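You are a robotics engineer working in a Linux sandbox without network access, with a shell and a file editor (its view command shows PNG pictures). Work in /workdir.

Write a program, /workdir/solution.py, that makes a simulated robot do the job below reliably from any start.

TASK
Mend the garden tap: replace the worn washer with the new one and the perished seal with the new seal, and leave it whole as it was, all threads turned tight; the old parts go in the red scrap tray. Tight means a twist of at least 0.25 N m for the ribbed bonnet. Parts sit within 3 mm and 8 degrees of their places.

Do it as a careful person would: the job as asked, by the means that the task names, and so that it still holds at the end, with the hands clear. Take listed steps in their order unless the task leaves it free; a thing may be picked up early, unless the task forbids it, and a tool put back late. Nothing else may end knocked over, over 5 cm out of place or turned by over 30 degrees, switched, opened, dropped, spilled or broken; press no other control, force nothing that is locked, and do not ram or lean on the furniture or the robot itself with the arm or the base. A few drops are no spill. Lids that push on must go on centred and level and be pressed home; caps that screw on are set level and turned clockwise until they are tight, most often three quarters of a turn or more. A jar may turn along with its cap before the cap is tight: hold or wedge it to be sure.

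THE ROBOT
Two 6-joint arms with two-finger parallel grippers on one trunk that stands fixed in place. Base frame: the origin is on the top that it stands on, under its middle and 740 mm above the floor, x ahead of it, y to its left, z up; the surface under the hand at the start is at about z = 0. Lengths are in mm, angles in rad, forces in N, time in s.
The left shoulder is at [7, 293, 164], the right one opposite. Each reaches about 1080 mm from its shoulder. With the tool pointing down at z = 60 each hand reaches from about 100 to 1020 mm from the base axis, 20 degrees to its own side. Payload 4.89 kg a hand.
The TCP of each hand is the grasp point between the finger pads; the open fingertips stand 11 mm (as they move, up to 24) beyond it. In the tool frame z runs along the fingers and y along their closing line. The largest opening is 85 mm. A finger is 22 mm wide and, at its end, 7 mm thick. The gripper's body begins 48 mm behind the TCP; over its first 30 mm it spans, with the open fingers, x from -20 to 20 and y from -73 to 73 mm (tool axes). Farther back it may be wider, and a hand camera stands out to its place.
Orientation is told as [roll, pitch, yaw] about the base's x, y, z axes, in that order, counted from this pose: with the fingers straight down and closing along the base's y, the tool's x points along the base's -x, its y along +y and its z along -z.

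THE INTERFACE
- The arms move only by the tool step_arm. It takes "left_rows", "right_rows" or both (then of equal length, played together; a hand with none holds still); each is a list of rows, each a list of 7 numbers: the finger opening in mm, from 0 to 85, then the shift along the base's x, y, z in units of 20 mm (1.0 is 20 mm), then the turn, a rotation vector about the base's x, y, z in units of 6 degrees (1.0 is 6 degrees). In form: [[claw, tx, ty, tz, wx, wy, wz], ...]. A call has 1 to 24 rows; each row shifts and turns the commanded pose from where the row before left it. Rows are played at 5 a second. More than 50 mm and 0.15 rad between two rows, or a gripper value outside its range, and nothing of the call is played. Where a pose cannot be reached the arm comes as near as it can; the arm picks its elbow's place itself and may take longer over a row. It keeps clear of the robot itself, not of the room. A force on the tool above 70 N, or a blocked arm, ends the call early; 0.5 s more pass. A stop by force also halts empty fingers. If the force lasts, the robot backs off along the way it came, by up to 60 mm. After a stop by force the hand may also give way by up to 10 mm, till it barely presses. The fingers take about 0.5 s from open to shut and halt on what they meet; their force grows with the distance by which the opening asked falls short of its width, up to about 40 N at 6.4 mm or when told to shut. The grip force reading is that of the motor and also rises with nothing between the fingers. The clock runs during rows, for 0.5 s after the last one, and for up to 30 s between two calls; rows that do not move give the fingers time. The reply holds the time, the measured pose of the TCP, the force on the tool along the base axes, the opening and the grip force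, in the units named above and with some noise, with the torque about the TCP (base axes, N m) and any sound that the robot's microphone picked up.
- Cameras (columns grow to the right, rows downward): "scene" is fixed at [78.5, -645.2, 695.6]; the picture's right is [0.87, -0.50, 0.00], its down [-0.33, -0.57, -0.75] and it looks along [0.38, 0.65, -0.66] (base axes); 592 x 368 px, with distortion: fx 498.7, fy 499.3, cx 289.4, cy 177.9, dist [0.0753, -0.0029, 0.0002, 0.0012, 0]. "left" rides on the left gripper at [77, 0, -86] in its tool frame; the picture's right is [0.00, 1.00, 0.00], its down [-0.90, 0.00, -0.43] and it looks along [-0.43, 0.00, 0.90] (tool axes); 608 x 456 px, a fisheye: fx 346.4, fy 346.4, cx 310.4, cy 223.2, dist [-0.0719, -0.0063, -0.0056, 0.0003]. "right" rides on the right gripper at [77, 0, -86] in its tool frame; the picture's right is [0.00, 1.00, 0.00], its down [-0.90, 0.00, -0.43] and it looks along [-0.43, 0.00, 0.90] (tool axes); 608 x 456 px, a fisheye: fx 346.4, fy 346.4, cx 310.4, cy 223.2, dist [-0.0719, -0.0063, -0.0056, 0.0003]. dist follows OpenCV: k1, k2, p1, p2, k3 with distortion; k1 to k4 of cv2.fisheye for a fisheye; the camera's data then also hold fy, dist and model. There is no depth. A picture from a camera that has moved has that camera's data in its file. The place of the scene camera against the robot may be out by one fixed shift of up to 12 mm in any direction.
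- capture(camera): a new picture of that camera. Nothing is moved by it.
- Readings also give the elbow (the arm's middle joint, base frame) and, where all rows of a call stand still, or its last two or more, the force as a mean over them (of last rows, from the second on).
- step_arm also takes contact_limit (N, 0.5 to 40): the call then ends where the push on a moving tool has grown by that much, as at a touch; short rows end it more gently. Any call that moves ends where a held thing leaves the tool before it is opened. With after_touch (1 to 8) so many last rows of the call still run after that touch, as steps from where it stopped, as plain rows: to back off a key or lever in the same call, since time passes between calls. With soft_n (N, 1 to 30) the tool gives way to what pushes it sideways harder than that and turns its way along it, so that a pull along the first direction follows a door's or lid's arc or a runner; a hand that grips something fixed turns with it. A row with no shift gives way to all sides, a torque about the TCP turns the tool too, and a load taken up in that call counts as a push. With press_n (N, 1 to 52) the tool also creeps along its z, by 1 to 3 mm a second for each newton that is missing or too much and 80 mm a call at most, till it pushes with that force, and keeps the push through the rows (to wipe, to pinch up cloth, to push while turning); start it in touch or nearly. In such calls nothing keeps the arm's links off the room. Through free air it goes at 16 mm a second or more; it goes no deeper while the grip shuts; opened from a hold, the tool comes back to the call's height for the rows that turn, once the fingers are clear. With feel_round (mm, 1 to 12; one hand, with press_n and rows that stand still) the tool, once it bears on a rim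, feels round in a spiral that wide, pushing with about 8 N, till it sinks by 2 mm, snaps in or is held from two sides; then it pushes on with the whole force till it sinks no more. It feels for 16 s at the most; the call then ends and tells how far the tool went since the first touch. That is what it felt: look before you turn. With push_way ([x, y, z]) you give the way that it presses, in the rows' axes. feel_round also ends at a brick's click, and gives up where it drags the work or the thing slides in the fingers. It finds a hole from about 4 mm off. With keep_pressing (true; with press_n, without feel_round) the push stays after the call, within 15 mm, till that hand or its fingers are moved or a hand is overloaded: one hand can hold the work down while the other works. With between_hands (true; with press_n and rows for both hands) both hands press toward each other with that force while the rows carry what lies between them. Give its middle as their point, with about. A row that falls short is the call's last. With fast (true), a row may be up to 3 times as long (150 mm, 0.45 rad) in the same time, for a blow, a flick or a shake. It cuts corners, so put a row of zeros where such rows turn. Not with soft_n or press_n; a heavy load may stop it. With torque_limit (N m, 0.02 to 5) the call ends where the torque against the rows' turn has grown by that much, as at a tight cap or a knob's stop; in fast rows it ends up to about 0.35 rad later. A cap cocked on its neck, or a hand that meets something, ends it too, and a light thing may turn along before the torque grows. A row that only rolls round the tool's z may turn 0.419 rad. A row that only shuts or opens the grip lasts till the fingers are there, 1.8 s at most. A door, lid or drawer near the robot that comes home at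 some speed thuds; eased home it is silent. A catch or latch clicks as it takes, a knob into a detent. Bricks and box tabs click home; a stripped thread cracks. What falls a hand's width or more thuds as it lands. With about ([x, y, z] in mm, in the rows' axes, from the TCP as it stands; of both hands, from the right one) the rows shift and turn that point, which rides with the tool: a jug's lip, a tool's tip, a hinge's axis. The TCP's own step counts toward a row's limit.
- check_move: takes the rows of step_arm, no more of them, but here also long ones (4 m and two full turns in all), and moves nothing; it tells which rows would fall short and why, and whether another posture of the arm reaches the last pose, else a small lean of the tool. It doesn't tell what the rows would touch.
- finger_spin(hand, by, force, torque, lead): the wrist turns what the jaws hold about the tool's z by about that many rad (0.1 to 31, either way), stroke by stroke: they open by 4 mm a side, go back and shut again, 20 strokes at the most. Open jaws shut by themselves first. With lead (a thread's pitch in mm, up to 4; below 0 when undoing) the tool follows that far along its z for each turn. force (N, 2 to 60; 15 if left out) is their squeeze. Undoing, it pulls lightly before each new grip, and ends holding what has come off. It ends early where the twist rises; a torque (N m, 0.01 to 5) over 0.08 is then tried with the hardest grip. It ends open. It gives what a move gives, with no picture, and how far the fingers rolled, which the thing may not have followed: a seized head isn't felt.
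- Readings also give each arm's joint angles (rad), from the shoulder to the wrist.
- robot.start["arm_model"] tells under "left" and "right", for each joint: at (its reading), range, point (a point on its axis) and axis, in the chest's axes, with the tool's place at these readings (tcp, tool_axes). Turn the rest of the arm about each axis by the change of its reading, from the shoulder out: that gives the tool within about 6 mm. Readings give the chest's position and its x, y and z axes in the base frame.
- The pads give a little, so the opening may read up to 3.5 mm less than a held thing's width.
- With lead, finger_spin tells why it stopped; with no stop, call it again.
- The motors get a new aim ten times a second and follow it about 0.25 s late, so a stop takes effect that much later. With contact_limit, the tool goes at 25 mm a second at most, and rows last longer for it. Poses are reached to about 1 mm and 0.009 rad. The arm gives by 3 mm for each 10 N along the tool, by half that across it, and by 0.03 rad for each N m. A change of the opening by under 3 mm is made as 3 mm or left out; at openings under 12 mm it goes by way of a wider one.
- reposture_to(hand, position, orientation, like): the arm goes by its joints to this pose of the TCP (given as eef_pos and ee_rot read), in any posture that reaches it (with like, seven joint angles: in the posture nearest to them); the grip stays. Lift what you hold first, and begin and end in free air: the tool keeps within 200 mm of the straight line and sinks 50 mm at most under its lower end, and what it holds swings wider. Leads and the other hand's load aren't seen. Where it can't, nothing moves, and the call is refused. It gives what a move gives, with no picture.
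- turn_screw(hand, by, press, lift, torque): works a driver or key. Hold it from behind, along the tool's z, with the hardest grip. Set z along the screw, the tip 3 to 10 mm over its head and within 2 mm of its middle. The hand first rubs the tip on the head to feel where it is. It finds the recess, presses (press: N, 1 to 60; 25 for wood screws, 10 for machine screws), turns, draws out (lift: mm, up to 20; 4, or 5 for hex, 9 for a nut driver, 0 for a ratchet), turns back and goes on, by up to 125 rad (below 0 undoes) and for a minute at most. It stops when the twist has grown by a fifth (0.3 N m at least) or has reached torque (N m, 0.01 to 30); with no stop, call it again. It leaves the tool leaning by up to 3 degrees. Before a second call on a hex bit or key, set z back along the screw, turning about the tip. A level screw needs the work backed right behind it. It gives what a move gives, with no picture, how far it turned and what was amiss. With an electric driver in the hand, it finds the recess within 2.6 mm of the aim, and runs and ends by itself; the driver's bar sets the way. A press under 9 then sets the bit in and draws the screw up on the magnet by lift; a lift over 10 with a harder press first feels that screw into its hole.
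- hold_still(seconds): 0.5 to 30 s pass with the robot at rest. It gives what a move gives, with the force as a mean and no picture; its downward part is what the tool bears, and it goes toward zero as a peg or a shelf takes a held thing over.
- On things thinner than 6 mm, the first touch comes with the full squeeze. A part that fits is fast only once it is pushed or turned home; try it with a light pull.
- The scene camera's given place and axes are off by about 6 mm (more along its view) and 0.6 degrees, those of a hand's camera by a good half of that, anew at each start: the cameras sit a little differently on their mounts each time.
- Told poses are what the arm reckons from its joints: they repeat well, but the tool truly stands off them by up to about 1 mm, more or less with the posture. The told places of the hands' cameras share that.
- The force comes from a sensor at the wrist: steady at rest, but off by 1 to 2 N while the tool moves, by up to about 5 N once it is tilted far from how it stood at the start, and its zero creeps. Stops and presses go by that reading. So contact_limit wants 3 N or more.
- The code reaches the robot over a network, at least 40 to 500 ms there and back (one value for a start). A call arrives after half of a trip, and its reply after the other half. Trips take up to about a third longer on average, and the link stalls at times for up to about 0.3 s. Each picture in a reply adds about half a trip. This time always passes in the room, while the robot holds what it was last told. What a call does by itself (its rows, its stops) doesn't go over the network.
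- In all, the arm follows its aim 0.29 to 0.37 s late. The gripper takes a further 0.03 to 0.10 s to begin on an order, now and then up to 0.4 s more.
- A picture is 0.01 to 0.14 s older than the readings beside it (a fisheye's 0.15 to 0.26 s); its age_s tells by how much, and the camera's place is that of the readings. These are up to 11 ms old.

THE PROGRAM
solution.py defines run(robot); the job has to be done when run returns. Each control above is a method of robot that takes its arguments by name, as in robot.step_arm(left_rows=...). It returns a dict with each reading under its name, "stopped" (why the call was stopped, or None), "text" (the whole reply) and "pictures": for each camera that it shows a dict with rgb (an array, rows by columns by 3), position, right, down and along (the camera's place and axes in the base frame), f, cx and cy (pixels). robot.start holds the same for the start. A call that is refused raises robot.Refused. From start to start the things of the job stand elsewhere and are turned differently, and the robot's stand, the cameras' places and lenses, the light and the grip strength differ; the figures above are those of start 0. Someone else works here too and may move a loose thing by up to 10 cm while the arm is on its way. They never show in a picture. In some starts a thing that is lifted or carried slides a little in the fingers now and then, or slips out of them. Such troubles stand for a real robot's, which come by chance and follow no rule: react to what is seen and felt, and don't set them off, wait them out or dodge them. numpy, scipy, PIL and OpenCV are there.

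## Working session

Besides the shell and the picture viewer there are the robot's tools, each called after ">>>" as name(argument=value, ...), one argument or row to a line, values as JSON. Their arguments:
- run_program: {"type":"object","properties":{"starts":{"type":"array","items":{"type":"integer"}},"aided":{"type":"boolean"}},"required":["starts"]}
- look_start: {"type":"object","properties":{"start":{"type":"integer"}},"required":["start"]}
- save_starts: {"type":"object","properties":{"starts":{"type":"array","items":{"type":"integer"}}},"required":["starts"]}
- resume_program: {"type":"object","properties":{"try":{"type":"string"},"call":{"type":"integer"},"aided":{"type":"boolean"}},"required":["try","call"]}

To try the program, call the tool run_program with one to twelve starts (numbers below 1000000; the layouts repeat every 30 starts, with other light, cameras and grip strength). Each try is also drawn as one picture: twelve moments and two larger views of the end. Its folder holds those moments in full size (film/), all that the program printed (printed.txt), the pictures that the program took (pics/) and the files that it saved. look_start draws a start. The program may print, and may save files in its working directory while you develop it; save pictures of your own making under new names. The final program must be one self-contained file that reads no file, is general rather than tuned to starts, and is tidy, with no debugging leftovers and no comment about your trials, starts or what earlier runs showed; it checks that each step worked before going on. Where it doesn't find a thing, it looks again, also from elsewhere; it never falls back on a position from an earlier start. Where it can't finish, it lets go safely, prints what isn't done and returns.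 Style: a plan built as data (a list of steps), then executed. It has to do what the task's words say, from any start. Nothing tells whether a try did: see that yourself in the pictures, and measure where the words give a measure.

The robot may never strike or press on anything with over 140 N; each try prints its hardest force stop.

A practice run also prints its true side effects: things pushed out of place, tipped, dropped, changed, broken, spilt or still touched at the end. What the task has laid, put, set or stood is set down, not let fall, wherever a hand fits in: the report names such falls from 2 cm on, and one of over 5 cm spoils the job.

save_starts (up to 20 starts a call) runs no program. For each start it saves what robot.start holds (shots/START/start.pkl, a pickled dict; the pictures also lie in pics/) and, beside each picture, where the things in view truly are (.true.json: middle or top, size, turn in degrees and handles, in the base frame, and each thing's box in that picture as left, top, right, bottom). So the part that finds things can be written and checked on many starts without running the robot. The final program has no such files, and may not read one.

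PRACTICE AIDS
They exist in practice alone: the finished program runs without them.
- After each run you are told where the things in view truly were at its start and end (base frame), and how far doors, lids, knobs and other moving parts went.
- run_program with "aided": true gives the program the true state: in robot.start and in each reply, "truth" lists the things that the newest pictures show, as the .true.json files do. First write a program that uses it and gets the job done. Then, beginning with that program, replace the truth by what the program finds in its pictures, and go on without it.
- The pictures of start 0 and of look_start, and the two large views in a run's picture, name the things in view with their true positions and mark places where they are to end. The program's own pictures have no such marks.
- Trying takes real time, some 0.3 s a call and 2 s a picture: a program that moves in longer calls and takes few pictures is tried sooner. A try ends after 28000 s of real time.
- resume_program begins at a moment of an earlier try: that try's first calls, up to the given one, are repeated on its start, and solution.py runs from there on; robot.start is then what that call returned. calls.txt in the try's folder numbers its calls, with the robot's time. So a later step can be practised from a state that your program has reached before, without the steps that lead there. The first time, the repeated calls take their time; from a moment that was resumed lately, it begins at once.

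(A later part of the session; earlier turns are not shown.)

```bash
cd /workdir && cat src/b_view.py src/c_parts.py
```

```text
# ------------------------------------------------------------------------------------- vision

ROUND = np.array([unit(angle) for angle in np.arange(12) * np.pi / 6])


class View:
    """One picture of the hand's camera, balanced so that the bench is neutral grey.

    fingers and woods are point sets whose convex hulls hold the fingers and the wooden things."""

    def __init__(self, picture, mount, fingers=(), woods=()):
        self.picture, self.fingers, self.woods = picture, fingers, woods
        self.lens = (np.array([picture["f"], picture["fy"]]), np.array([picture["cx"], picture["cy"]]))
        self.remount(mount)
        raw = cv2.GaussianBlur(picture["rgb"].astype(np.float32), (0, 0), 0.7)
        top, low = raw.max(axis=2), raw.min(axis=2)
        plain = (top > 0.5 * np.percentile(top, 80)) & (top - low < 0.3 * top) & (top < 250)
        plain[:len(plain) // 8] = plain[-len(plain) // 3:] = False
        self.rgb = raw / np.median(raw[plain] if plain.any() else raw.reshape(-1, 3), axis=0)
        self.light = self.rgb.max(axis=2)
        self.masks = {}

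    def remount(self, mount):
        """Applies a correction of the camera's mount: a shift and a turn in its own axes."""
        told = np.array([self.picture[key] for key in ("right", "down", "along")], float).T
        self.origin = np.array(self.picture["position"]) + told @ mount[:3]
        self.axes = told @ Rotation.from_rotvec(mount[3:]).as_matrix()

    def bend(self, angle):
        return angle * np.polyval([*self.picture["dist"][::-1], 1.0], angle * angle)

    def project(self, points):
        local = (np.asarray(points, float) - self.origin) @ self.axes
        side = np.maximum(np.hypot(local[..., 0], local[..., 1]), 1e-9)
        angle = np.arctan2(side, local[..., 2])
        bent = np.where(angle < 1.2, self.bend(angle), angle)
        return local[..., :2] * (bent / side)[..., None] * self.lens[0] + self.lens[1]

    def on_level(self, pixels, z):
        """The points at height z that these pixels show."""
        flat = (np.asarray(pixels, float) - self.lens[1]) / self.lens[0]
        bent = np.maximum(np.linalg.norm(flat, axis=-1, keepdims=True), 1e-9)
        angles = np.linspace(0, 1.2, 400)
        angle = np.interp(bent, self.bend(angles), angles)
        rays = np.concatenate([flat / bent * np.sin(angle), np.cos(angle)], axis=-1) @ self.axes.T
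        return self.origin + rays * (z - self.origin[2]) / np.minimum(rays[..., 2:], -1e-3)

    def read(self, image, points):
        pixels = self.project(points)
        return ndimage.map_coordinates(np.float32(image), [pixels[..., 1], pixels[..., 0]], order=0)

    def shows(self, colour, points):
        """Which of the points fall on this colour."""
        return self.read(self.mask(colour), points) > 0

    def shows_bore(self, middle):
        """Whether a level face is much darker at its middle than further out."""
        return np.median(self.read(self.light, middle + 2 * ROUND)) < 0.6 * np.median(self.read(self.light, middle + 12 * ROUND))

    def covered(self, pieces):
        return draw(self, pieces, (0, 0, *self.light.shape[::-1])) > 0

    def blobs(self, colour, but=()):
        """The outlines of this colour's patches, without what these pieces cover."""
        mask = self.mask(colour) & ~grow(self.covered(but), 2)
        joined = cv2.morphologyEx(np.uint8(mask), cv2.MORPH_CLOSE, np.ones((3, 3)))
        outlines = cv2.findContours(joined, cv2.RETR_EXTERNAL, cv2.CHAIN_APPROX_NONE)[0]
        return [outline[:, 0] for outline in outlines if len(outline) > 16]

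    def mask(self, colour):
        if colour not in self.masks:
            self.masks[colour] = self.classify(colour)
        return self.masks[colour]

    def classify(self, colour):
        """The pixels that are red, blue, green, warm (wood or brass), brass, dark, dull (thin and grey) or bare."""
        red, green, blue = np.moveaxis(self.rgb, 2, 0)
        scale = self.light + 0.15
        redness = (red - green - 0.8 * np.maximum(green - blue, 0)) / scale
        if colour == "red":
            return redness > 0.17
        if colour == "blue":
            return (blue - green) / scale > 0.13
        if colour == "green":
            return ((green - red) / scale > 0.06) & (green > blue)
        if colour == "warm":
            around = cv2.medianBlur(np.uint8(np.clip(self.light * 100, 0, 255)), 61) / 100
            glare = (self.light > 1.2 * np.maximum(around, 0.8)) & (red > 1.02 * blue)
            yellow = (red + green) / 2 - blue > 0.2 * scale
            return (ndimage.binary_fill_holes(yellow) & (self.light > 1.0) | yellow | glare) & (redness < 0.17)
        if colour == "brass":
            brass, depth = self.mask("warm").copy(), (red - blue) / (red + 0.05)
            for wood in (grow(self.covered([piece]), 3) & brass for piece in self.woods):
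                deep = depth > np.percentile(depth[wood], 35) + 0.12 if wood.any() else wood
                brass &= ~wood | cv2.morphologyEx(np.uint8(deep), cv2.MORPH_CLOSE, np.ones((5, 5))).astype(bool)
            return brass
        if colour == "dark":
            return self.light < 0.4
        if colour == "dull":
            vivid = ((red + green) / 2 - blue > 0.24 * scale) | (redness > 0.2)
            around = cv2.medianBlur(np.uint8(np.clip(np.where(vivid, 2.5, self.light) * 100, 0, 255)), 41) / 100
            return ~vivid & (red - blue > 0.04 * scale) & (self.light < 0.88 * around)
        plain = self.light - self.rgb.min(axis=2) < 0.2 * scale
        edges = ndimage.gaussian_gradient_magnitude(np.log(scale), 1.2) > 0.022
        regions, _ = ndimage.label(~grow(edges | ~plain | (self.light < 0.22), 5))
        sizes = np.bincount(regions.ravel())
        return grow((sizes > 0.04 * regions.size)[regions] & (regions > 0), 6)


class Lathe:
    """A turned part, given by its outline: (radius, height over its foot); rests: the tilts it can lie at."""

    give = 2.2

    def __init__(self, colour, outline, rests=(0.0,)):
        self.colour, self.outline, self.rests = colour, np.array(outline, float), rests
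        self.radius, self.height = self.outline.max(axis=0)

    def rise(self, tilt):
        """The height of the foot over what the part rests on."""
        return max(*self.outline @ [np.sin(tilt), -np.cos(tilt)], 0.0)

    def pieces(self, foot, axis, eye):
        """Point sets whose convex hulls make up the part."""
        rim = leaning(lean_of(axis)).apply([unit(a) for a in np.arange(32) * np.pi / 16])
        circles = foot + self.outline[:, None, :1] * rim + self.outline[:, None, 1:] * axis
        return np.concatenate([circles[:-1], circles[1:]], axis=1)


class Ring:
    """A round seal; its foot is its centre."""

    middle, cord, radius, height, give, rests = 16.8, 2.2, 19.0, 0.0, 4.2, (0.0,)

    def __init__(self, colour):
        self.colour = colour

    def rise(self, tilt):
        return self.cord + self.middle * np.sin(tilt)

    def pieces(self, foot, axis, eye):
        line = foot + self.middle * leaning(lean_of(axis)).apply([unit(a) for a in np.arange(25) * np.pi / 12])
        sight = (eye - foot) / np.linalg.norm(eye - foot)
        disc = self.cord * leaning(lean_of(sight)).apply(ROUND)
        circles = line[:, None] + disc
        return np.concatenate([circles[:-1], circles[1:]], axis=1)


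def draw(view, pieces, box):
    """How much of each pixel in the box the pieces cover."""
    left, top, right, bottom = box
    fine = np.zeros((3 * (bottom - top), 3 * (right - left)), np.uint8)
    for piece in pieces:
        corners = ((view.project(piece) - [left, top]) * 3 + 1) * 16
        cv2.fillConvexPoly(fine, cv2.convexHull(np.int32(np.round(corners))), 255, shift=4)
    return cv2.resize(fine, (right - left, bottom - top), interpolation=cv2.INTER_AREA) / np.float32(255)


def grow(mask, pixels):
    return cv2.dilate(np.uint8(mask), cv2.getStructuringElement(cv2.MORPH_ELLIPSE, (2 * pixels + 1,) * 2)) > 0


class Window:
    """The piece of a view round a shape: its pixels of the shape's colour, and those that tell anything."""

    def __init__(self, view, shape, foot, axis, hidden, margin):
        self.view, self.shape = view, shape
        pixels = view.project(shape.pieces(foot, axis, view.origin)).reshape(-1, 2)
        low = np.maximum(pixels.min(axis=0) - margin, 0).astype(int)
        high = np.minimum(pixels.max(axis=0) + margin, view.light.shape[::-1]).astype(int)
        self.box, self.usable = (*low, *high), bool(np.all(high - low >= 2 * margin))
        if self.usable:
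            inside = np.s_[low[1]:high[1], low[0]:high[0]]
            unknown = grow(view.mask("dark")[inside], 1) | (draw(view, [*view.fingers, *hidden], self.box) > 0)
            if shape.colour == "brass":
                unknown |= view.mask("red")[inside]
            self.colour = view.mask(shape.colour)[inside]
            self.known = self.colour | ~unknown

    def cover(self, foot, axis):
        return draw(self.view, self.shape.pieces(foot, axis, self.view.origin), self.box)

    def terms(self, here, nudged, blur):
        """Blurred images: the change with each nudge, the change with a swelling, and the misfit."""
        cover = self.cover(*here)
        foreign = self.colour & ~grow(cover > 0.5, int(3 * blur + 2))
        weight = self.known & ~grow(foreign, int(3 * blur + 3))
        images = [self.cover(*ahead) - self.cover(*back) for ahead, back in nudged]
        images += [cv2.dilate(cover, cv2.getStructuringElement(cv2.MORPH_ELLIPSE, (3, 3))) - cover, self.colour - cover]
        return np.array([cv2.GaussianBlur(image * weight, (0, 0), blur).ravel() for image in images], float)

    def tally(self, foot, axis):
        inside = self.cover(foot, axis) > 0.5
        band = grow(inside, 7) & ~grow(inside, 3) & self.known
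        shown = inside & self.known
        either = shown | grow(inside, 7) & self.colour
        counted = (inside, shown, shown & grow(self.colour, 1), band, band & ~self.colour, shown & self.colour, either)
        return np.array([np.sum(pixels) for pixels in counted])


class Fit:
    """The pose in which a shape covers the pixels of its colour best, in one view or several.

    The shape may move along `shifts` and turn about `tilts`; `hidden` are pieces that may cover it.
    seen: the share of it that can show; score: the share of that which has its colour;
    alone: the share of its surroundings which has not; overlap: how far shape and colour coincide."""

    def __init__(self, views, shape, foot, axis=UP, shifts=LEVEL, tilts=(), hidden=(), blurs=(3.0, 1.2)):
        self.views, self.shape, self.shifts, self.tilts = views, shape, shifts, tilts
        self.foot, self.axis = np.array(foot, float), np.array(axis, float)
        windows = [Window(view, shape, self.foot, self.axis, hidden, 9 + 4 * blurs[0]) for view in views]
        windows = [window for window in windows if window.usable]
        if windows and len(shifts) + len(tilts):
            for blur in blurs:
                self.descend(windows, blur)
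        inside, shown, coloured, band, clear, both, either = sum((w.tally(self.foot, self.axis) for w in windows), np.zeros(7))
        self.seen, self.alone, self.overlap = shown / max(inside, 1), clear / max(band, 1), both / max(either, 1)
        self.score = coloured / shown if self.seen > 0.2 else 0.0

    def moved(self, step):
        """Foot and axis after a step, all of whose numbers are in mm."""
        half = self.shape.height / 2
        turn = sum((s * t for s, t in zip(step[len(self.shifts):], self.tilts)), np.zeros(3))
        axis = Rotation.from_rotvec(turn / max(half, self.shape.radius)).apply(self.axis)
        return self.foot + half * (self.axis - axis) + sum(s * d for s, d in zip(step, self.shifts)), axis

    def descend(self, windows, blur):
        """Gauss-Newton steps; one more unknown takes up the swelling of blurred colour."""
        count = len(self.shifts) + len(self.tilts)
        pixel = np.linalg.norm(self.foot - self.views[0].origin) / self.views[0].lens[0][0]
        for _ in range(12):
            nudged = [(self.moved(nudge), self.moved(-nudge)) for nudge in np.eye(count) * pixel / 2]
            terms = np.hstack([window.terms((self.foot, self.axis), nudged, blur) for window in windows])
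            normal = terms[:-1] @ terms[:-1].T
            damping = 3e-4 * np.trace(normal) / count + 0.02
            step = np.linalg.solve(normal + damping * np.eye(count + 1), terms[:-1] @ terms[-1])[:count]
            step *= min(1.0, 3 * blur / max(np.abs(step).max(), 1e-9))
            self.foot, self.axis = self.moved(step * pixel)
            if np.abs(step).max() < 0.04 * blur:
                break

    @property
    def middle(self):
        return self.foot + self.axis * self.shape.height / 2

    @property
    def tilt(self):
        return tilt_of(self.axis)

    @property
    def merit(self):
        return self.score * self.alone


def candidates(view, shape, z):
    """Fits of the shape, standing at height z, to each patch of its colour and about its size."""
    fits = []
    for outline in view.blobs(shape.colour):
        foot = at(view.on_level(outline.mean(axis=0), z + shape.height / 3), z)
        model = view.project(shape.pieces(foot, UP, view.origin)).reshape(-1, 2)
        areas = [cv2.contourArea(cv2.convexHull(np.float32(points))) for points in (outline, model)]
        if 0.55 * areas[1] < areas[0] < 1.3 * areas[1] + 1.5 * len(outline) and apart(foot, view.origin) < 500:
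            fit = Fit([view], shape, foot)
            if fit.score > 0.88 and fit.alone > 0.85 and fit.seen > 0.7:
                fits.append(fit)
    return fits


def agreed(fits, within):
    """The place that most views agree on; printed look-alikes shift from view to view."""
    groups = [[other for other in fits if apart(other.foot, fit.foot) < within] for fit in fits]
    best = max(groups, key=lambda group: sum(fit.merit - 0.6 for fit in group), default=[])
    return np.median([fit.foot for fit in best], axis=0) if len(best) >= 2 else None


def board_heading(views, centre, ends, half_width):
    """The direction of a wooden board that runs between two distances from the centre."""
    def outline(margin):
        along = np.linspace(ends[0] - margin, ends[1] + margin, 25)
        across = np.linspace(-half_width - margin, half_width + margin, 12)
        return np.array([(a, b) for a in along for b in across[[0, -1]]] + [(a, b) for a in along[[0, -1]] for b in across])

    angles, scores = np.radians(np.arange(-180, 180)), 0.0
    frames = np.array([[unit(a), unit(a + np.pi / 2)] for a in angles])
    for view in views:
        for margin in (-5, -3, -1, 1, 3, 5):
            scores = scores - np.sign(margin) * view.shows("warm", centre + outline(margin) @ frames).mean(axis=1)
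    return angles[np.argmax(ndimage.gaussian_filter1d(scores, 2, mode="wrap"))]


def tray_in(view):
    """The middle of the red tray and the direction of its long side, if all of it shows."""
    for outline in view.blobs("red"):
        rim = np.float32(view.on_level(outline, TRAY_RIM - 3)[:, :2])
        middle, sides, angle = cv2.minAreaRect(rim)
        if np.allclose(sorted(sides), [92, 132], atol=11) and cv2.contourArea(rim) > 0.85 * np.prod(sides):
            return at(middle, TRAY_FLOOR), np.radians(angle + 90 * (sides[0] < sides[1]))
    return None


def calibrate(fits, mount):
    """The camera's mount and the place of a part that was fitted in several views."""
    pixels = [fit.views[0].project(fit.middle) for fit in fits]
    z = fits[0].middle[2]

    def misfit(values):
        errors = [values[:3] / 3.0, values[3:6] / 0.006]
        for fit, pixel in zip(fits, pixels):
            fit.views[0].remount(values[:6])
            errors.append((fit.views[0].project(at(values[6:], z)) - pixel) / 0.4)
        return np.concatenate(errors)

    guess = np.concatenate([mount, np.median([fit.foot[:2] for fit in fits], axis=0)])
    best = least_squares(misfit, guess, x_scale=[1, 1, 1, 0.003, 0.003, 0.003, 1, 1], loss="soft_l1", f_scale=2.0).x
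    misfit(best)
    return best[:6], at(best[6:], 0.0)


# -------------------------------------------------------------------------------------- parts

TRAY_RIM, TRAY_FLOOR = 22.0, 4.0
BOBBIN_PLATE, BOBBIN_SEAT, BOBBIN_TOP = 8.0, 21.0, 22.0
BOARD_ENDS, BOARD_HALF_WIDTH, BOARD_TOP = (-76.0, 132.0), 40.0, 10.0
SEAL_SEAT, NECK_RIM = 90.0, 102.0
LEAD = 2.0 / (2 * np.pi)
FLAT = np.pi / 6
NECK = Lathe("brass", [(14, NECK_RIM - 4), (14, NECK_RIM), (4.5, NECK_RIM), (4.5, NECK_RIM + 20)])
BODY = Lathe("brass", [(19, 48), (19, 88), (14, 88), (14, NECK_RIM)])
WHEEL = Lathe("blue", [(8, 0), (20.3, 7.5), (20.3, 20), (17.5, 22.5)], (0.0, np.pi / 2, np.pi))
BONNET = Lathe("brass", [(17, 0), (18.3, 3), (18.3, 14), (17.5, 16), (13, 24), (13, 37)], (0.0, np.pi / 2, 1.87, np.pi))
SPINDLE = Lathe("brass", [(9.5, 0), (10, 1), (10, 8), (6.5, 8), (6.5, 43), (6, 43), (6, 60.5)], (0.0, 1.66))
WASHER = [(9.5, 3), (9.5, 7), (4, 7), (4, 33)], (0.0, 1.78)


@dataclass(eq=False)
class Part:
    """A loose part of the tap: how it is held, and where it is."""

    name: str
    shape: object
    grip: float          # the TCP's height over its foot when it is held upright
    waist: float         # where along its axis it is gripped when it has toppled
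    width: float         # the jaws' opening on it
    opening: float       # the jaws' opening round it
    seat: float          # its foot's height in the whole tap
    loose: float         # its foot's height when it merely lies in the tap
    place: str = "tap"   # or "hand", "bench", "tray", "lost"
    twist: float = 0.0   # how far it has been turned since it sat in the tap

    def __post_init__(self):
        self.foot, self.axis = self.seat * UP, UP

    @property
    def toppled(self):
        return isinstance(self.shape, Lathe) and tilt_of(self.axis) > 0.3


def tap_parts():
    parts = [Part("handwheel", WHEEL, 22.7, 18, 40.5, 60, 140.5, 142.0),
             Part("bonnet", BONNET, 24.6, 16, 38.0, 56, 92.4, 99.9),
             Part("spindle", SPINDLE, 55.5, 32, 12.5, 32, 94.5, 94.5),
             Part("worn washer", Lathe("green", *WASHER), 44.5, 24, 7.9, 24, 88.0, 88.0),
             Part("new washer", Lathe("brass", *WASHER), 44.5, 24, 7.9, 24, 88.0, 88.0, "bench"),
             Part("old seal", Ring("dull"), 26.0, 0, 6.2, 18, SEAL_SEAT, 98.0),
             Part("new seal", Ring("red"), 26.0, 0, 6.2, 18, SEAL_SEAT, 98.0, "bench")]
    return {part.name: part for part in parts}
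```

```bash
cd /workdir && sed -n 1,270p src/d_bench.py
```

```text
# -------------------------------------------------------------------------------------- bench

CELL = 4.0
GRID = np.stack(np.meshgrid(np.arange(0, 680, CELL), np.arange(-560, 480, CELL), [0.0], indexing="ij"), axis=-1)[:, :, 0]
VANTAGES = [((330, -190), 0.0), ((190, -170), 0.0), ((200, 130), 0.0), ((330, 110), 0.0)]
MORE_VANTAGES = [((300, -60), 3.0), ((320, -330), 0.0), ((260, -160), -1.6), ((280, 60), 1.6), ((450, -40), 0.0)]
OVERHEAD, LEAFLET_TOP = 330.0, 275.0
LEAN_CAMERA_UP, LEAN_CAMERA_DOWN = 1.0, 0.7


def sample(chart, points):
    cells = (np.asarray(points)[..., :2] - GRID[0, 0, :2]) / CELL
    return ndimage.map_coordinates(chart, np.moveaxis(np.atleast_2d(cells), -1, 0), order=1, mode="nearest")


def hand_balls(goal, opening):
    """Spheres (x, y, z, radius) that hold the hand and its camera in a pose."""
    half = opening / 2
    finger = [(0, half + 4, 10 - fingertip(opening), 10), (0, half + 7, 5, 13), (0, half + 18, 30, 15), (0, half / 2 + 36, 60, 19)]
    body = [(0, 0, 75, 35), (0, 0, 125, 45), (-45, 0, 105, 25), (-77, 0, 98, 28)]
    balls = np.array(finger + [(x, -y, z, radius) for x, y, z, radius in finger] + body, float)
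    return np.column_stack([goal[:3] + turn_of(goal).apply(balls[:, :3]), balls[:, 3]])


def arm_balls(goal, base):
    """Spheres that hold the wrist's links and the forearm when the hand is in a pose."""
    axis = leaning(goal[4:]).apply(UP)
    wrist = goal[:3] + 224 * axis
    hinge = unit(bearing(wrist - base) + np.arccos(min(133 / apart(wrist, base), 1.0)))
    link = np.cross(hinge, axis)
    joint = wrist - 100 * link / np.linalg.norm(link)
    end = joint - 133 * hinge
    span = at(base, 164.0) - end
    bend = np.arccos(np.clip((span @ span + 392 ** 2 - 425 ** 2) / (2 * 392 * np.linalg.norm(span)), -1, 1))
    forearm = Rotation.from_rotvec(hinge * bend).apply(span / np.linalg.norm(span))
    centres = [wrist - 50 * axis, wrist, joint, (joint + end) / 2, end, end + 80 * forearm, end + 160 * forearm]
    return np.column_stack([centres, [50, 62, 62, 55, 62, 48, 48]])


class Bench:
    """What is known of the bench, and how the hand gets about and looks at things."""

    def __init__(self, robot):
        self.robot = robot
        self.hand = Hand(robot, "right")
        self.base = at(robot.start["arm_model"]["right"]["point"][0], 0.0)
        self.parts = tap_parts()
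        self.mount = np.zeros(6)
        self.tap = self.heading = self.home = self.across = self.tray = self.tray_way = self.bobbin = None
        self.free = self.room = None
        self.held = self.held_foot = self.held_axis = None

    # -- what stands where

    def on_tap(self, part):
        """Whether the part is in the tap, or was dropped right over it and has not been seen since."""
        return part.place == "tap" or part.place == "lost" and part.foot[2] > 60

    def tap_top(self):
        return max(NECK_RIM + 6, *[part.foot[2] + part.shape.height for part in self.parts.values() if self.on_tap(part)], 0.0)

    def cruise(self):
        """The height at which fingers and load pass over the tap."""
        return self.tap_top() + 22.0 + max(26.0, self.held.grip + 4 if self.held else 0.0)

    def floor_at(self, point):
        """The height of what a thing rests on at this point."""
        def within(middle, way, reach):
            return np.all(np.abs(np.array([unit(way), unit(way + np.pi / 2)]) @ (point - middle)) < reach)

        if apart(point, self.bobbin) < 12:
            return BOBBIN_TOP
        if within(self.tray, self.tray_way, (63, 43)):
            return TRAY_FLOOR
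        board = self.tap + np.mean(BOARD_ENDS) * unit(self.heading)
        return BOARD_TOP if within(board, self.heading, (np.ptp(BOARD_ENDS) / 2, BOARD_HALF_WIDTH)) else 0.0

    def woods(self):
        if self.bobbin is None:
            return []
        return [block(self.tap, self.heading, BOARD_ENDS, BOARD_HALF_WIDTH, (0, BOARD_TOP)),
                at(self.bobbin, BOBBIN_PLATE / 2) + 45 * ROUND]

    def clutter(self, but):
        """Pieces that hold the tap and all parts but one."""
        pieces = [*BODY.pieces(self.tap, UP, None), block(self.tap, self.heading, (-68, 0), 9, (34, 80)),
                  block(self.tap, self.heading, (0, 110), 13, (56, 84))]
        for part in self.parts.values():
            if part is not but and part.place not in ("lost", "hand"):
                pieces += list(part.shape.pieces(part.foot, part.axis, at(part.foot, OVERHEAD)))
        return pieces

    def obstacles(self, but):
        """Spheres that hold the tap, the tray's rim, the bobbin block and all parts but one."""
        balls = [(*at(self.tap, z), 22) for z in np.arange(20, self.tap_top() - 15, 12)]
        balls += [(*at(self.tap + d * unit(self.heading), z), 18) for d in range(-55, 111, 15) for z in (30, 68)]
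        along, across = unit(self.tray_way), unit(self.tray_way + np.pi / 2)
        rim = [(a, b) for a in np.linspace(-64, 64, 14) for b in (-44, 44)] + [(a, b) for a in (-64, 64) for b in range(-40, 41, 10)]
        balls += [(*at(self.tray + a * along + b * across, TRAY_RIM - 5), 5) for a, b in rim]
        if apart(but.foot, self.bobbin) > 20:
            balls.append((*at(self.bobbin, -12), 40))
        for part in self.parts.values():
            if part is not but and part.place in ("bench", "tray") and isinstance(part.shape, Lathe):
                balls += [(*(part.foot + part.axis * up), part.shape.radius) for up in np.arange(5, part.shape.height, 15)]
        return np.array(balls, float)

    def chart(self, views):
        """Maps how far each point of the bench is from anything (free) and from anything tall (room)."""
        bare = np.any([view.shows("bare", GRID) for view in views], axis=0)
        self.free = CELL * ndimage.distance_transform_edt(bare)
        along = (GRID - self.tap) @ unit(self.heading)
        board = (np.abs(along - 32) < 115) & (np.abs((GRID - self.tap) @ unit(self.heading + np.pi / 2)) < 55)
        islands, _ = ndimage.label(ndimage.binary_opening(~bare & ~board, iterations=2, border_value=1))
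        coast = np.unique([*islands[0], *islands[-1], *islands[:, 0], *islands[:, -1]])
        tall = np.isin(islands, coast[coast > 0])
        self.room = CELL * (ndimage.distance_transform_edt(~tall) - ndimage.distance_transform_edt(tall))

    # -- reach and clearance

    def mid_yaw(self, point):
        """The yaw in the middle of the wrist's range over this point."""
        return bearing(point - self.base) - np.arcsin(min(127.0 / apart(point, self.base), 0.9))

    def yaws(self, point, first=0.0, every=np.pi / 12):
        """The yaws that the wrist has over a point, out of those that are so far apart."""
        yaws = first + every * np.arange(-40, 41)
        return yaws[np.abs(yaws - self.mid_yaw(point)) < 2.85]

    def lean_at(self, point):
        """Close to the arm's base the wrist has to lean outwards."""
        return tipped(unit(bearing(point - self.base)), np.clip((248.0 - apart(point, self.base)) / 242.0, 0.0, 0.6))

    def gaps(self, balls, part):
        """How far each sphere is from the tall things and from everything but one part."""
        obstacles = self.obstacles(part)
        low = (np.linalg.norm(balls[..., None, :3] - obstacles[:, :3], axis=-1) - obstacles[:, 3]).min(axis=-1)
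        tall = np.maximum(sample(self.room, balls) + 0.25 * balls[..., 2], balls[..., 2] - LEAFLET_TOP)
        return np.minimum(low, tall) - balls[..., 3]

    def crowding(self, goals, part):
        """For each pose of the hand at work on a part, how close the hand and the arm come to other things."""
        hand = self.gaps(np.array([hand_balls(goal, self.hand.opening) for goal in goals]), part)
        balls = np.array([arm_balls(goal, self.base) for goal in goals])
        arm = np.minimum(np.where(balls[..., 0] > 280, self.gaps(balls, part), np.inf), balls[..., 2] - balls[..., 3])
        return np.sum(np.maximum(16.0 - hand, 0.0) ** 2, axis=1) + 40 * np.sum(np.maximum(15.0 - arm, 0.0) ** 2, axis=1)

    def choose(self, options, part):
        """Of options, each a penalty and one pose or more, the first pose of the best that is in reach."""
        crowding = iter(self.crowding([goal for _, *goals in options for goal in goals], part))
        costs = [penalty + sum(next(crowding) for _ in goals) for penalty, *goals in options]
        for _, *goals in (options[index] for index in np.argsort(costs)[:40]):
            if all(self.hand.reaches(*self.route(goal), shifted(goal, -6 * UP)) for goal in goals):
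                return goals[0]
        raise Trouble(f"no pose for the {part.name} is in reach")

    def route(self, goal):
        """Waypoints: up, across and down, and over the top of anything tall on the way."""
        start = self.hand.aim
        if apart(goal, start) < 15 and np.abs(goal[3:] - start[3:]).max() < 0.3:
            return [goal]
        height = self.cruise()
        if self.room is not None:
            room = sample(self.room, np.linspace(start, goal, 30))
            height = OVERHEAD if room.min() < min(30.0, room[0] - 5, room[-1] - 5) else height
        return [at_height(end, height) for end in (start, goal) if end[2] < height - 1] + [goal]

    # -- moving

    def go(self, goal, rest=1):
        poses = [self.hand.aim]
        for corner in self.route(goal):
            only_rolls = np.abs(np.delete(corner - poses[-1], 3) * [1, 1, 1, 100, 100]).max() < 0.8
            poses += line(poses[-1], corner, swing=0.39 if only_rolls else 0.14)
        arrived = self.hand.play(poses[1:] + [goal] * rest, free=True)
        self.check_hold()
        if not arrived and (self.hand.stopped or np.linalg.norm(self.hand.point - goal[:3]) > 3):
            raise Trouble("the arm did not get there")

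    def align(self, goal):
        """Goes to a pose and takes out what is left of the arm's own error."""
        self.go(goal)
        for _ in range(2):
            if apart(self.hand.point, goal) > 0.45:
                self.hand.aim[:2] = self.hand.point[:2]
                self.hand.move(goal, rest=1)

    def descend(self, goal, limit=3.0, slow=12.0):
        """Comes down to a pose, slowly at the end; tells whether it met something on the way."""
        way = goal[:3] - self.hand.aim[:3]
        near = shifted(goal, -way * min(1.0, slow / max(np.linalg.norm(way), 1e-6)))
        self.hand.play(line(self.hand.aim, near, step=5.0) + line(near, goal, step=1.5), contact_limit=limit)
        self.check_hold()
        return bool(self.hand.stopped)

    def rise(self):
        if self.hand.aim[2] < self.cruise():
            self.go(at_height(self.hand.aim, self.cruise()), rest=0)

    def check_hold(self):
        """Notices when the held part is gone."""
        part, hand = self.held, self.hand
        if part and (hand.width < part.width - part.shape.give - 1 or "left the tool" in hand.text):
            foot = self.in_hand()[0]
            hand.grip(0.0)
            if hand.width < part.width - part.shape.give - 1:
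                self.held, part.place, part.axis = None, "lost", UP
                part.foot = at(self.tap, part.loose) if apart(foot, self.tap) < 30 else at(foot, 0.0)
                raise Trouble(f"the {part.name} slipped out of the fingers")

    def in_hand(self):
        """Where the held part's foot is, and its axis."""
        foot, axis = self.hand.turn.apply([self.held_foot, self.held_axis])
        return self.hand.point + foot, axis

    # -- looking

    def look(self):
        return View(self.hand.picture(), self.mount, self.hand.fingers(), self.woods())

    def views_from(self, vantages):
        """Goes to one high place after another and yields what is seen there."""
        for point, yaw in vantages:
            self.rise()
            self.hand.opening = self.hand.opening if self.held else 85.0
            goal = pose(at(point, OVERHEAD), yaw)
            if self.hand.reaches(*self.route(goal)):
                self.go(goal)
                yield self.look()

    def views_round(self, spot, part):
        """Close views of a spot from up to three sides."""
        self.rise()
        self.hand.opening = self.hand.opening if self.held else 70.0
        lean, views = self.lean_at(spot), []
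        height = self.cruise() if self.held or apart(spot, self.tap) < 150 else 135.0
        goals = np.array([pose(at(spot, 0.0) + height * lean / lean[2], yaw, lean) for yaw in self.yaws(spot, every=np.pi / 3)])
        crowding = self.crowding(goals, part)
        goals = goals[crowding < crowding.min() + 150]
        for goal in goals[::len(goals) // 5 + 1][:3][::1 if self.hand.aim[3] < np.median(goals[:, 3]) else -1]:
            if self.hand.reaches(*self.route(goal)):
                self.go(goal)
                views.append(self.look())
        return views

    def on_bench(self, view, spot):
        """Whether something that shows at a spot is on the bench, and not on the leaflet or the robot."""
        return sample(self.room, spot)[0] > 0 or np.mean(view.shows("bare", spot + 45 * ROUND)) > 0.6

    def strays(self, view, part):
        """The spots where a view shows something unaccounted for, of the part's colour and about its size."""
        size, spots = np.hypot(2 * part.shape.radius, 0.7 * part.shape.height), []
        for outline in view.blobs(part.shape.colour, self.clutter(part)):
            middle, radius = cv2.minEnclosingCircle(np.float32(view.on_level(outline, 12.0)[:, :2]))
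            if 0.5 * size < 2 * radius < 1.7 * size and apart(middle, view.origin) < 450 and self.on_bench(view, at(middle, 0.0)):
                spots.append(at(middle, 0.0))
        return spots

    def study(self, part, spot):
        """Looks at a spot from several sides; if the part is there, notes how it lies and gives the views."""
        views, shape, hidden = self.views_round(spot, part), part.shape, self.clutter(part)
        near = [min(self.strays(view, part), key=lambda stray: apart(stray, spot), default=None) for view in views]
        near = [stray for stray in near if stray is not None and apart(stray, spot) < 45]
        if not near:
            return []
        spot, fits = np.median(near, axis=0), []
        for tilt in shape.rests:
            lying = 0.1 < tilt < 3.0
            for axis in [tipped(unit(way), tilt) for way in np.arange(12 if lying else 1) * FLAT]:
```

```bash
cd /workdir && sed -n 271,520p src/d_bench.py
```

```text
                foot = at(spot - shape.height / 2 * axis, self.floor_at(spot) + shape.rise(tilt))
                fits.append(Fit(views, shape, foot, axis, LEVEL, (UP,) * lying, hidden, blurs=(4.0,)))
        fit = max(fits, key=lambda fit: fit.overlap)
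        if isinstance(shape, Ring) or fit.overlap < 0.7:
            fit = Fit(views, shape, fit.foot, fit.axis, (*LEVEL, UP), (*LEVEL, UP), hidden, blurs=(7.0, 3.0, 1.5))
        else:
            fit = Fit(views, shape, fit.foot, fit.axis, LEVEL, (UP,), hidden, blurs=(2.0, 1.2))
        if fit.merit < 0.72 or fit.overlap < 0.55 or not -4 < fit.middle[2] < 45:
            return []
        part.foot, part.axis = fit.foot, fit.axis
        if shape is WHEEL and abs(fit.axis[2]) > 0.9:
            top = fit.middle + shape.height / 2 * UP
            part.axis = -UP if np.mean([view.shows_bore(top) for view in views]) > 0.4 else UP
            part.foot = fit.middle - shape.height / 2 * part.axis
        part.place = "tray" if self.floor_at(fit.middle) == TRAY_FLOOR else "bench"
        return views

    def search(self, part):
        """Finds a part that may have been dropped or moved: where it last was, then from further off."""
        part.place, tried = "lost", [part.foot]
        views = self.study(part, part.foot)
        near = part.foot + max(0.0, 290 - apart(part.foot, self.base)) * unit(bearing(part.foot - self.base))
        for view in () if views else self.views_from([(near, 0.0)] + VANTAGES + MORE_VANTAGES):
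            for spot in sorted(self.strays(view, part), key=lambda spot: apart(spot, tried[0]))[:3]:
                if all(apart(spot, other) > 25 for other in tried):
                    tried.append(spot)
                    views = self.study(part, spot)
                    if views:
                        return views
        if not views:
            raise Trouble(f"the {part.name} is not to be seen")
        return views

    def sight(self, part):
        """Whether the part shows upright about where it should; notes exactly where."""
        fit = Fit([self.look()], part.shape, part.foot, blurs=(5.0, 2.5, 1.2))
        if fit.score > 0.8 and fit.alone > 0.7 and fit.seen > 0.5 and apart(fit.foot, part.foot) < 12:
            part.foot = fit.foot
        else:
            part.place = "lost"
        return part.place != "lost"


# ----------------------------------------------------------------------------------- handling

class Handling(Bench):
    """Picking parts up, however they lie, and setting them down."""

    def grasp(self, part):
        """Shuts the jaws on a part; tells whether it is in them."""
        hand = self.hand
        hand.grip(0.0)
        if abs(hand.width - part.width) > part.shape.give:
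            hand.grip(part.opening)
            return False
        self.held, part.place = part, "hand"
        self.held_foot, self.held_axis = hand.turn.inv().apply([part.foot - hand.point, part.axis])
        if isinstance(part.shape, Lathe):
            self.held_foot[1] = self.held_axis[1] = 0.0
            self.held_axis /= np.linalg.norm(self.held_axis)
        part.twist -= hand.pose[3]
        return True

    def carrying(self, foot, yaw, axis=UP):
        """The hand's pose that puts the held part there."""
        level = Rotation.from_rotvec(UP * yaw)
        turn = Rotation.align_vectors([axis], [level.apply(self.held_axis)])[0] * level
        return pose_from(foot - turn.apply(self.held_foot), turn, yaw)

    def release(self, place, opening=None):
        """Lets go of the held part and lifts the fingers clear of it."""
        part, (foot, axis) = self.held, self.in_hand()
        tilt = min(part.shape.rests, key=lambda rest: abs(rest - tilt_of(axis)))
        part.foot = at(self.tap, part.seat) if place == "tap" else at(foot, self.floor_at(foot) + part.shape.rise(tilt))
        part.axis, part.place, part.twist = tipped(unit(bearing(axis)), tilt), place, part.twist + self.hand.pose[3]
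        self.held = None
        self.hand.grip(opening or part.opening)
        self.hand.lift(max(part.foot[2] + part.shape.height + 32 - self.hand.aim[2], 20.0), step=10.0)

    def grasp_in_tap(self, part, yaw):
        goal = pose(part.foot + part.grip * UP, yaw)
        self.rise()
        self.hand.opening = part.opening
        self.align(at_height(goal, self.tap_top() + 32))
        return not self.descend(goal, limit=5.0, slow=2.0) and self.grasp(part)

    def draw_out(self):
        """Pulls the held part slowly up, clear of the tap."""
        part = self.held
        self.hand.lift(self.tap_top() + 6 - self.in_hand()[0][2], step=4.0)
        self.check_hold()
        if self.hand.force[2] < -8:
            self.release("tap")
            raise Trouble(f"the {part.name} does not come off")

    def pick_up(self, part):
        """Grips a part that stands upright; tells whether it is in hand."""
        def astride(yaw):
            return pose(part.foot + (part.grip - 20) * UP + 20 * lean, yaw, lean)

        lean, self.hand.opening = self.lean_at(part.foot), part.opening
        goal = self.choose([(5 * abs(wrap(yaw - part.twist - self.heading, np.pi)) + 2 * abs(yaw)
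                             + 4000 * (lean @ unit(yaw + np.pi / 2)) ** 2, astride(yaw)) for yaw in self.yaws(part.foot)], part)
        self.go(at_height(goal, part.foot[2] + max(part.shape.height + 62, 105)))
        if not self.sight(part):
            return False
        goal = astride(goal[3])
        self.align(at_height(goal, part.foot[2] + part.shape.height + 36))
        if not self.descend(goal, limit=4.0, slow=4.0) and self.grasp(part):
            return True
        part.place = "lost"
        return False

    def aslant(self, part, foot, axis, way, lean, yaw):
        """The pose for gripping a toppled part by its waist, with the hand leaning towards a direction."""
        waist, hand_axis = foot + part.waist * axis, tipped(unit(way), lean)
        lowest = foot[2] - part.shape.rise(tilt_of(axis)) + 11 * np.sin(lean) + 1.0
        tip = at(waist - 10 * np.sin(lean) * unit(way), max(lowest, waist[2] - 5))
        return pose(tip + fingertip(part.width) * hand_axis, yaw, hand_axis)

    def turn_up(self, part):
        """Grips a toppled part aslant, so that leaning the hand back stands it up; or carries it to where that can be done."""
        leans = [(0, LEAN_CAMERA_UP, 0.0), (20, LEAN_CAMERA_DOWN, np.pi), (1500, 0.0, 0.0), (1500, 0.0, np.pi)]
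        leans += [(1800, lean, flip) for lean in (-0.35, 0.35) for flip in (0.0, np.pi)]
        ways = [bearing(part.axis)] if tilt_of(part.axis) < 2.7 else np.arange(12) * FLAT
        self.rise()
        self.hand.opening = part.opening
        goal = self.choose([(penalty, self.aslant(part, part.foot, part.axis, way, lean, yaw)) for way in ways
                            for penalty, lean, flip in leans for yaw in self.yaws(part.foot, way + flip, 2 * np.pi)], part)
        self.align(shifted(goal, 50 * UP))
        if self.descend(goal):
            self.hand.lift(1.5)
        if self.grasp(part):
            self.hand.lift(20.0, step=5.0)
            self.check_hold()
            self.put_aside()
        part.place = "lost"

    def fetch(self, part):
        """Takes a part in hand, upright, from wherever it is."""
        for _ in range(8):
            if self.on_tap(part) and self.grasp_in_tap(part, self.across):
                return self.draw_out()
            if part.place in ("tap", "lost") or part.toppled:
                self.search(part)
            if part.toppled:
                self.turn_up(part)
            elif self.pick_up(part):
                return None
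        raise Trouble(f"the {part.name} could not be picked up")

    def take_by_wall(self, seal, flats=0.0):
        """Feels for what a seal lies on, with one finger inside it, and shuts on its wall where that stands highest."""
        lean, self.hand.opening = self.lean_at(seal.foot), seal.opening
        options = [(3 * abs(yaw) + 3000 * seal.axis @ unit(way) + 100 * lean @ -unit(way),
                    pose(seal.foot + 14 * unit(way) + fingertip(seal.opening) * lean, yaw, lean))
                   for way in flats + FLAT * (np.arange(12) + 0.5) for yaw in self.yaws(seal.foot, way + np.pi / 2, np.pi)]
        goal = self.choose(options, seal)
        self.align(shifted(goal, 20 * UP))
        seal.place = "lost"
        if self.descend(shifted(goal, -12 * UP), slow=20.0):
            self.hand.lift(0.5)
            if self.grasp(seal):
                self.held_foot[1] = np.sign(self.held_foot[1]) * (seal.shape.middle - seal.shape.cord)
                self.hand.lift(25.0, step=5.0)
                self.check_hold()
        return self.held is seal

    def free_spots(self, count):
        """Bare places near the tap with room for the hand all round, the best first."""
        def lack(have, want):
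            return 10 * np.maximum(want - have, 0.0)

        def away(point):
            return np.linalg.norm(GRID - at(point, 0.0), axis=2)

        cost = away(self.tap) + lack(self.free, 52) + lack(self.room, 80) + lack(away(self.base), 290) + lack(GRID[..., 0], 120)
        taken = [part.foot for part in self.parts.values() if part.place == "bench"]
        for point, distance in [(foot, 85) for foot in taken] + [(self.bobbin, 110), (self.tray, 125), (self.tap, 105)]:
            cost += lack(away(point), distance)
        for _ in range(count):
            spot = GRID[np.unravel_index(np.argmin(cost), cost.shape)].copy()
            cost += lack(away(spot), 80)
            yield spot

    def over(self, spot):
        """Carries the held part over a spot; gives the pose that sets it down there."""
        goal = self.choose([(5 * abs(yaw), self.carrying(spot, yaw, self.lean_at(spot))) for yaw in self.yaws(spot)], self.held)
        self.go(at_height(goal, self.cruise()))
        return goal

    def set_down(self, goal, place):
        self.go(shifted(goal, 22 * UP), rest=0)
        if not self.descend(shifted(goal, -9 * UP)):
            raise Trouble(f"the {self.held.name} met nothing to stand on")
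        self.release(place)

    def ways_down(self, spot):
        """Options for setting the held part down: upright, or lying so that it can be gripped aslant next."""
        part, flip = self.held, np.pi * (self.held_axis[0] < 0)
        back, next_lean = (LEAN_CAMERA_UP, LEAN_CAMERA_DOWN) if flip else (LEAN_CAMERA_DOWN, LEAN_CAMERA_UP)
        least = tilt_of(self.held_axis) - back
        for tilt in [max(rest, least) for rest in part.shape.rests if least - 0.2 < rest < 2.0]:
            for yaw in self.yaws(spot, every=FLAT):
                foot, axis = at(spot, part.shape.rise(tilt)), tipped(unit(yaw + flip), tilt)
                down = self.carrying(foot, yaw, axis)
                again = [self.aslant(part, foot, axis, yaw + flip, next_lean, yaw)] * (tilt > 0.3)
                inwards = sum(leaning(goal[4:]).apply(UP) @ -unit(bearing(spot - self.base)) for goal in [down] + again)
                yield 3000 * tilt + 5 * abs(yaw) + 150 * inwards + apart(spot, self.tap), down, *again

    def put_aside(self):
        """Sets the held part down on a bare spot of the bench."""
        part, spots = self.held, list(self.free_spots(8))
        for _ in range(4):
            options = [(penalty + 15 * rank, *goals) for rank, spot in enumerate(spots) for penalty, *goals in self.ways_down(spot)]
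            goal = self.choose(options, part)
            self.go(at_height(goal, self.cruise()))
            view, (foot, axis) = self.look(), self.in_hand()
            spot = spots.pop(np.argmin([apart(spot, foot) for spot in spots]))
            things = np.any([view.mask(colour) for colour in ("warm", "red", "blue", "green")], axis=0)
            things &= ~grow(view.covered(part.shape.pieces(foot, axis, view.origin)), 12)
            if np.mean([view.read(things, spot + radius * ROUND) for radius in range(4, 40, 6)]) < 0.03:
                return self.set_down(goal, "bench")
        raise Trouble("no bare spot was found")

    def put_in_tray(self, offset):
        """Carries the held part over the tray, looks where that is now, sets the part down and sees that it stays."""
        part = self.held
        for _ in range(3):
            goal = self.over(self.tray + offset * unit(self.tray_way))
            views = chain([self.look()], self.views_from([(self.tray, 0.0)] + VANTAGES + MORE_VANTAGES))
            found = next(filter(None, map(tray_in, views)), None)
            if found is None:
                break
            moved = apart(found[0], self.tray)
            self.tray, self.tray_way = found[0], self.tray_way + wrap(found[1] - self.tray_way, np.pi)
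            if moved < 5:
                self.set_down(goal, "tray")
                self.go(pose(at(part.foot, 120.0), self.hand.aim[3]))
                if not self.sight(part):
                    self.search(part)
                return
        raise Trouble("the scrap tray is not to be seen")
```

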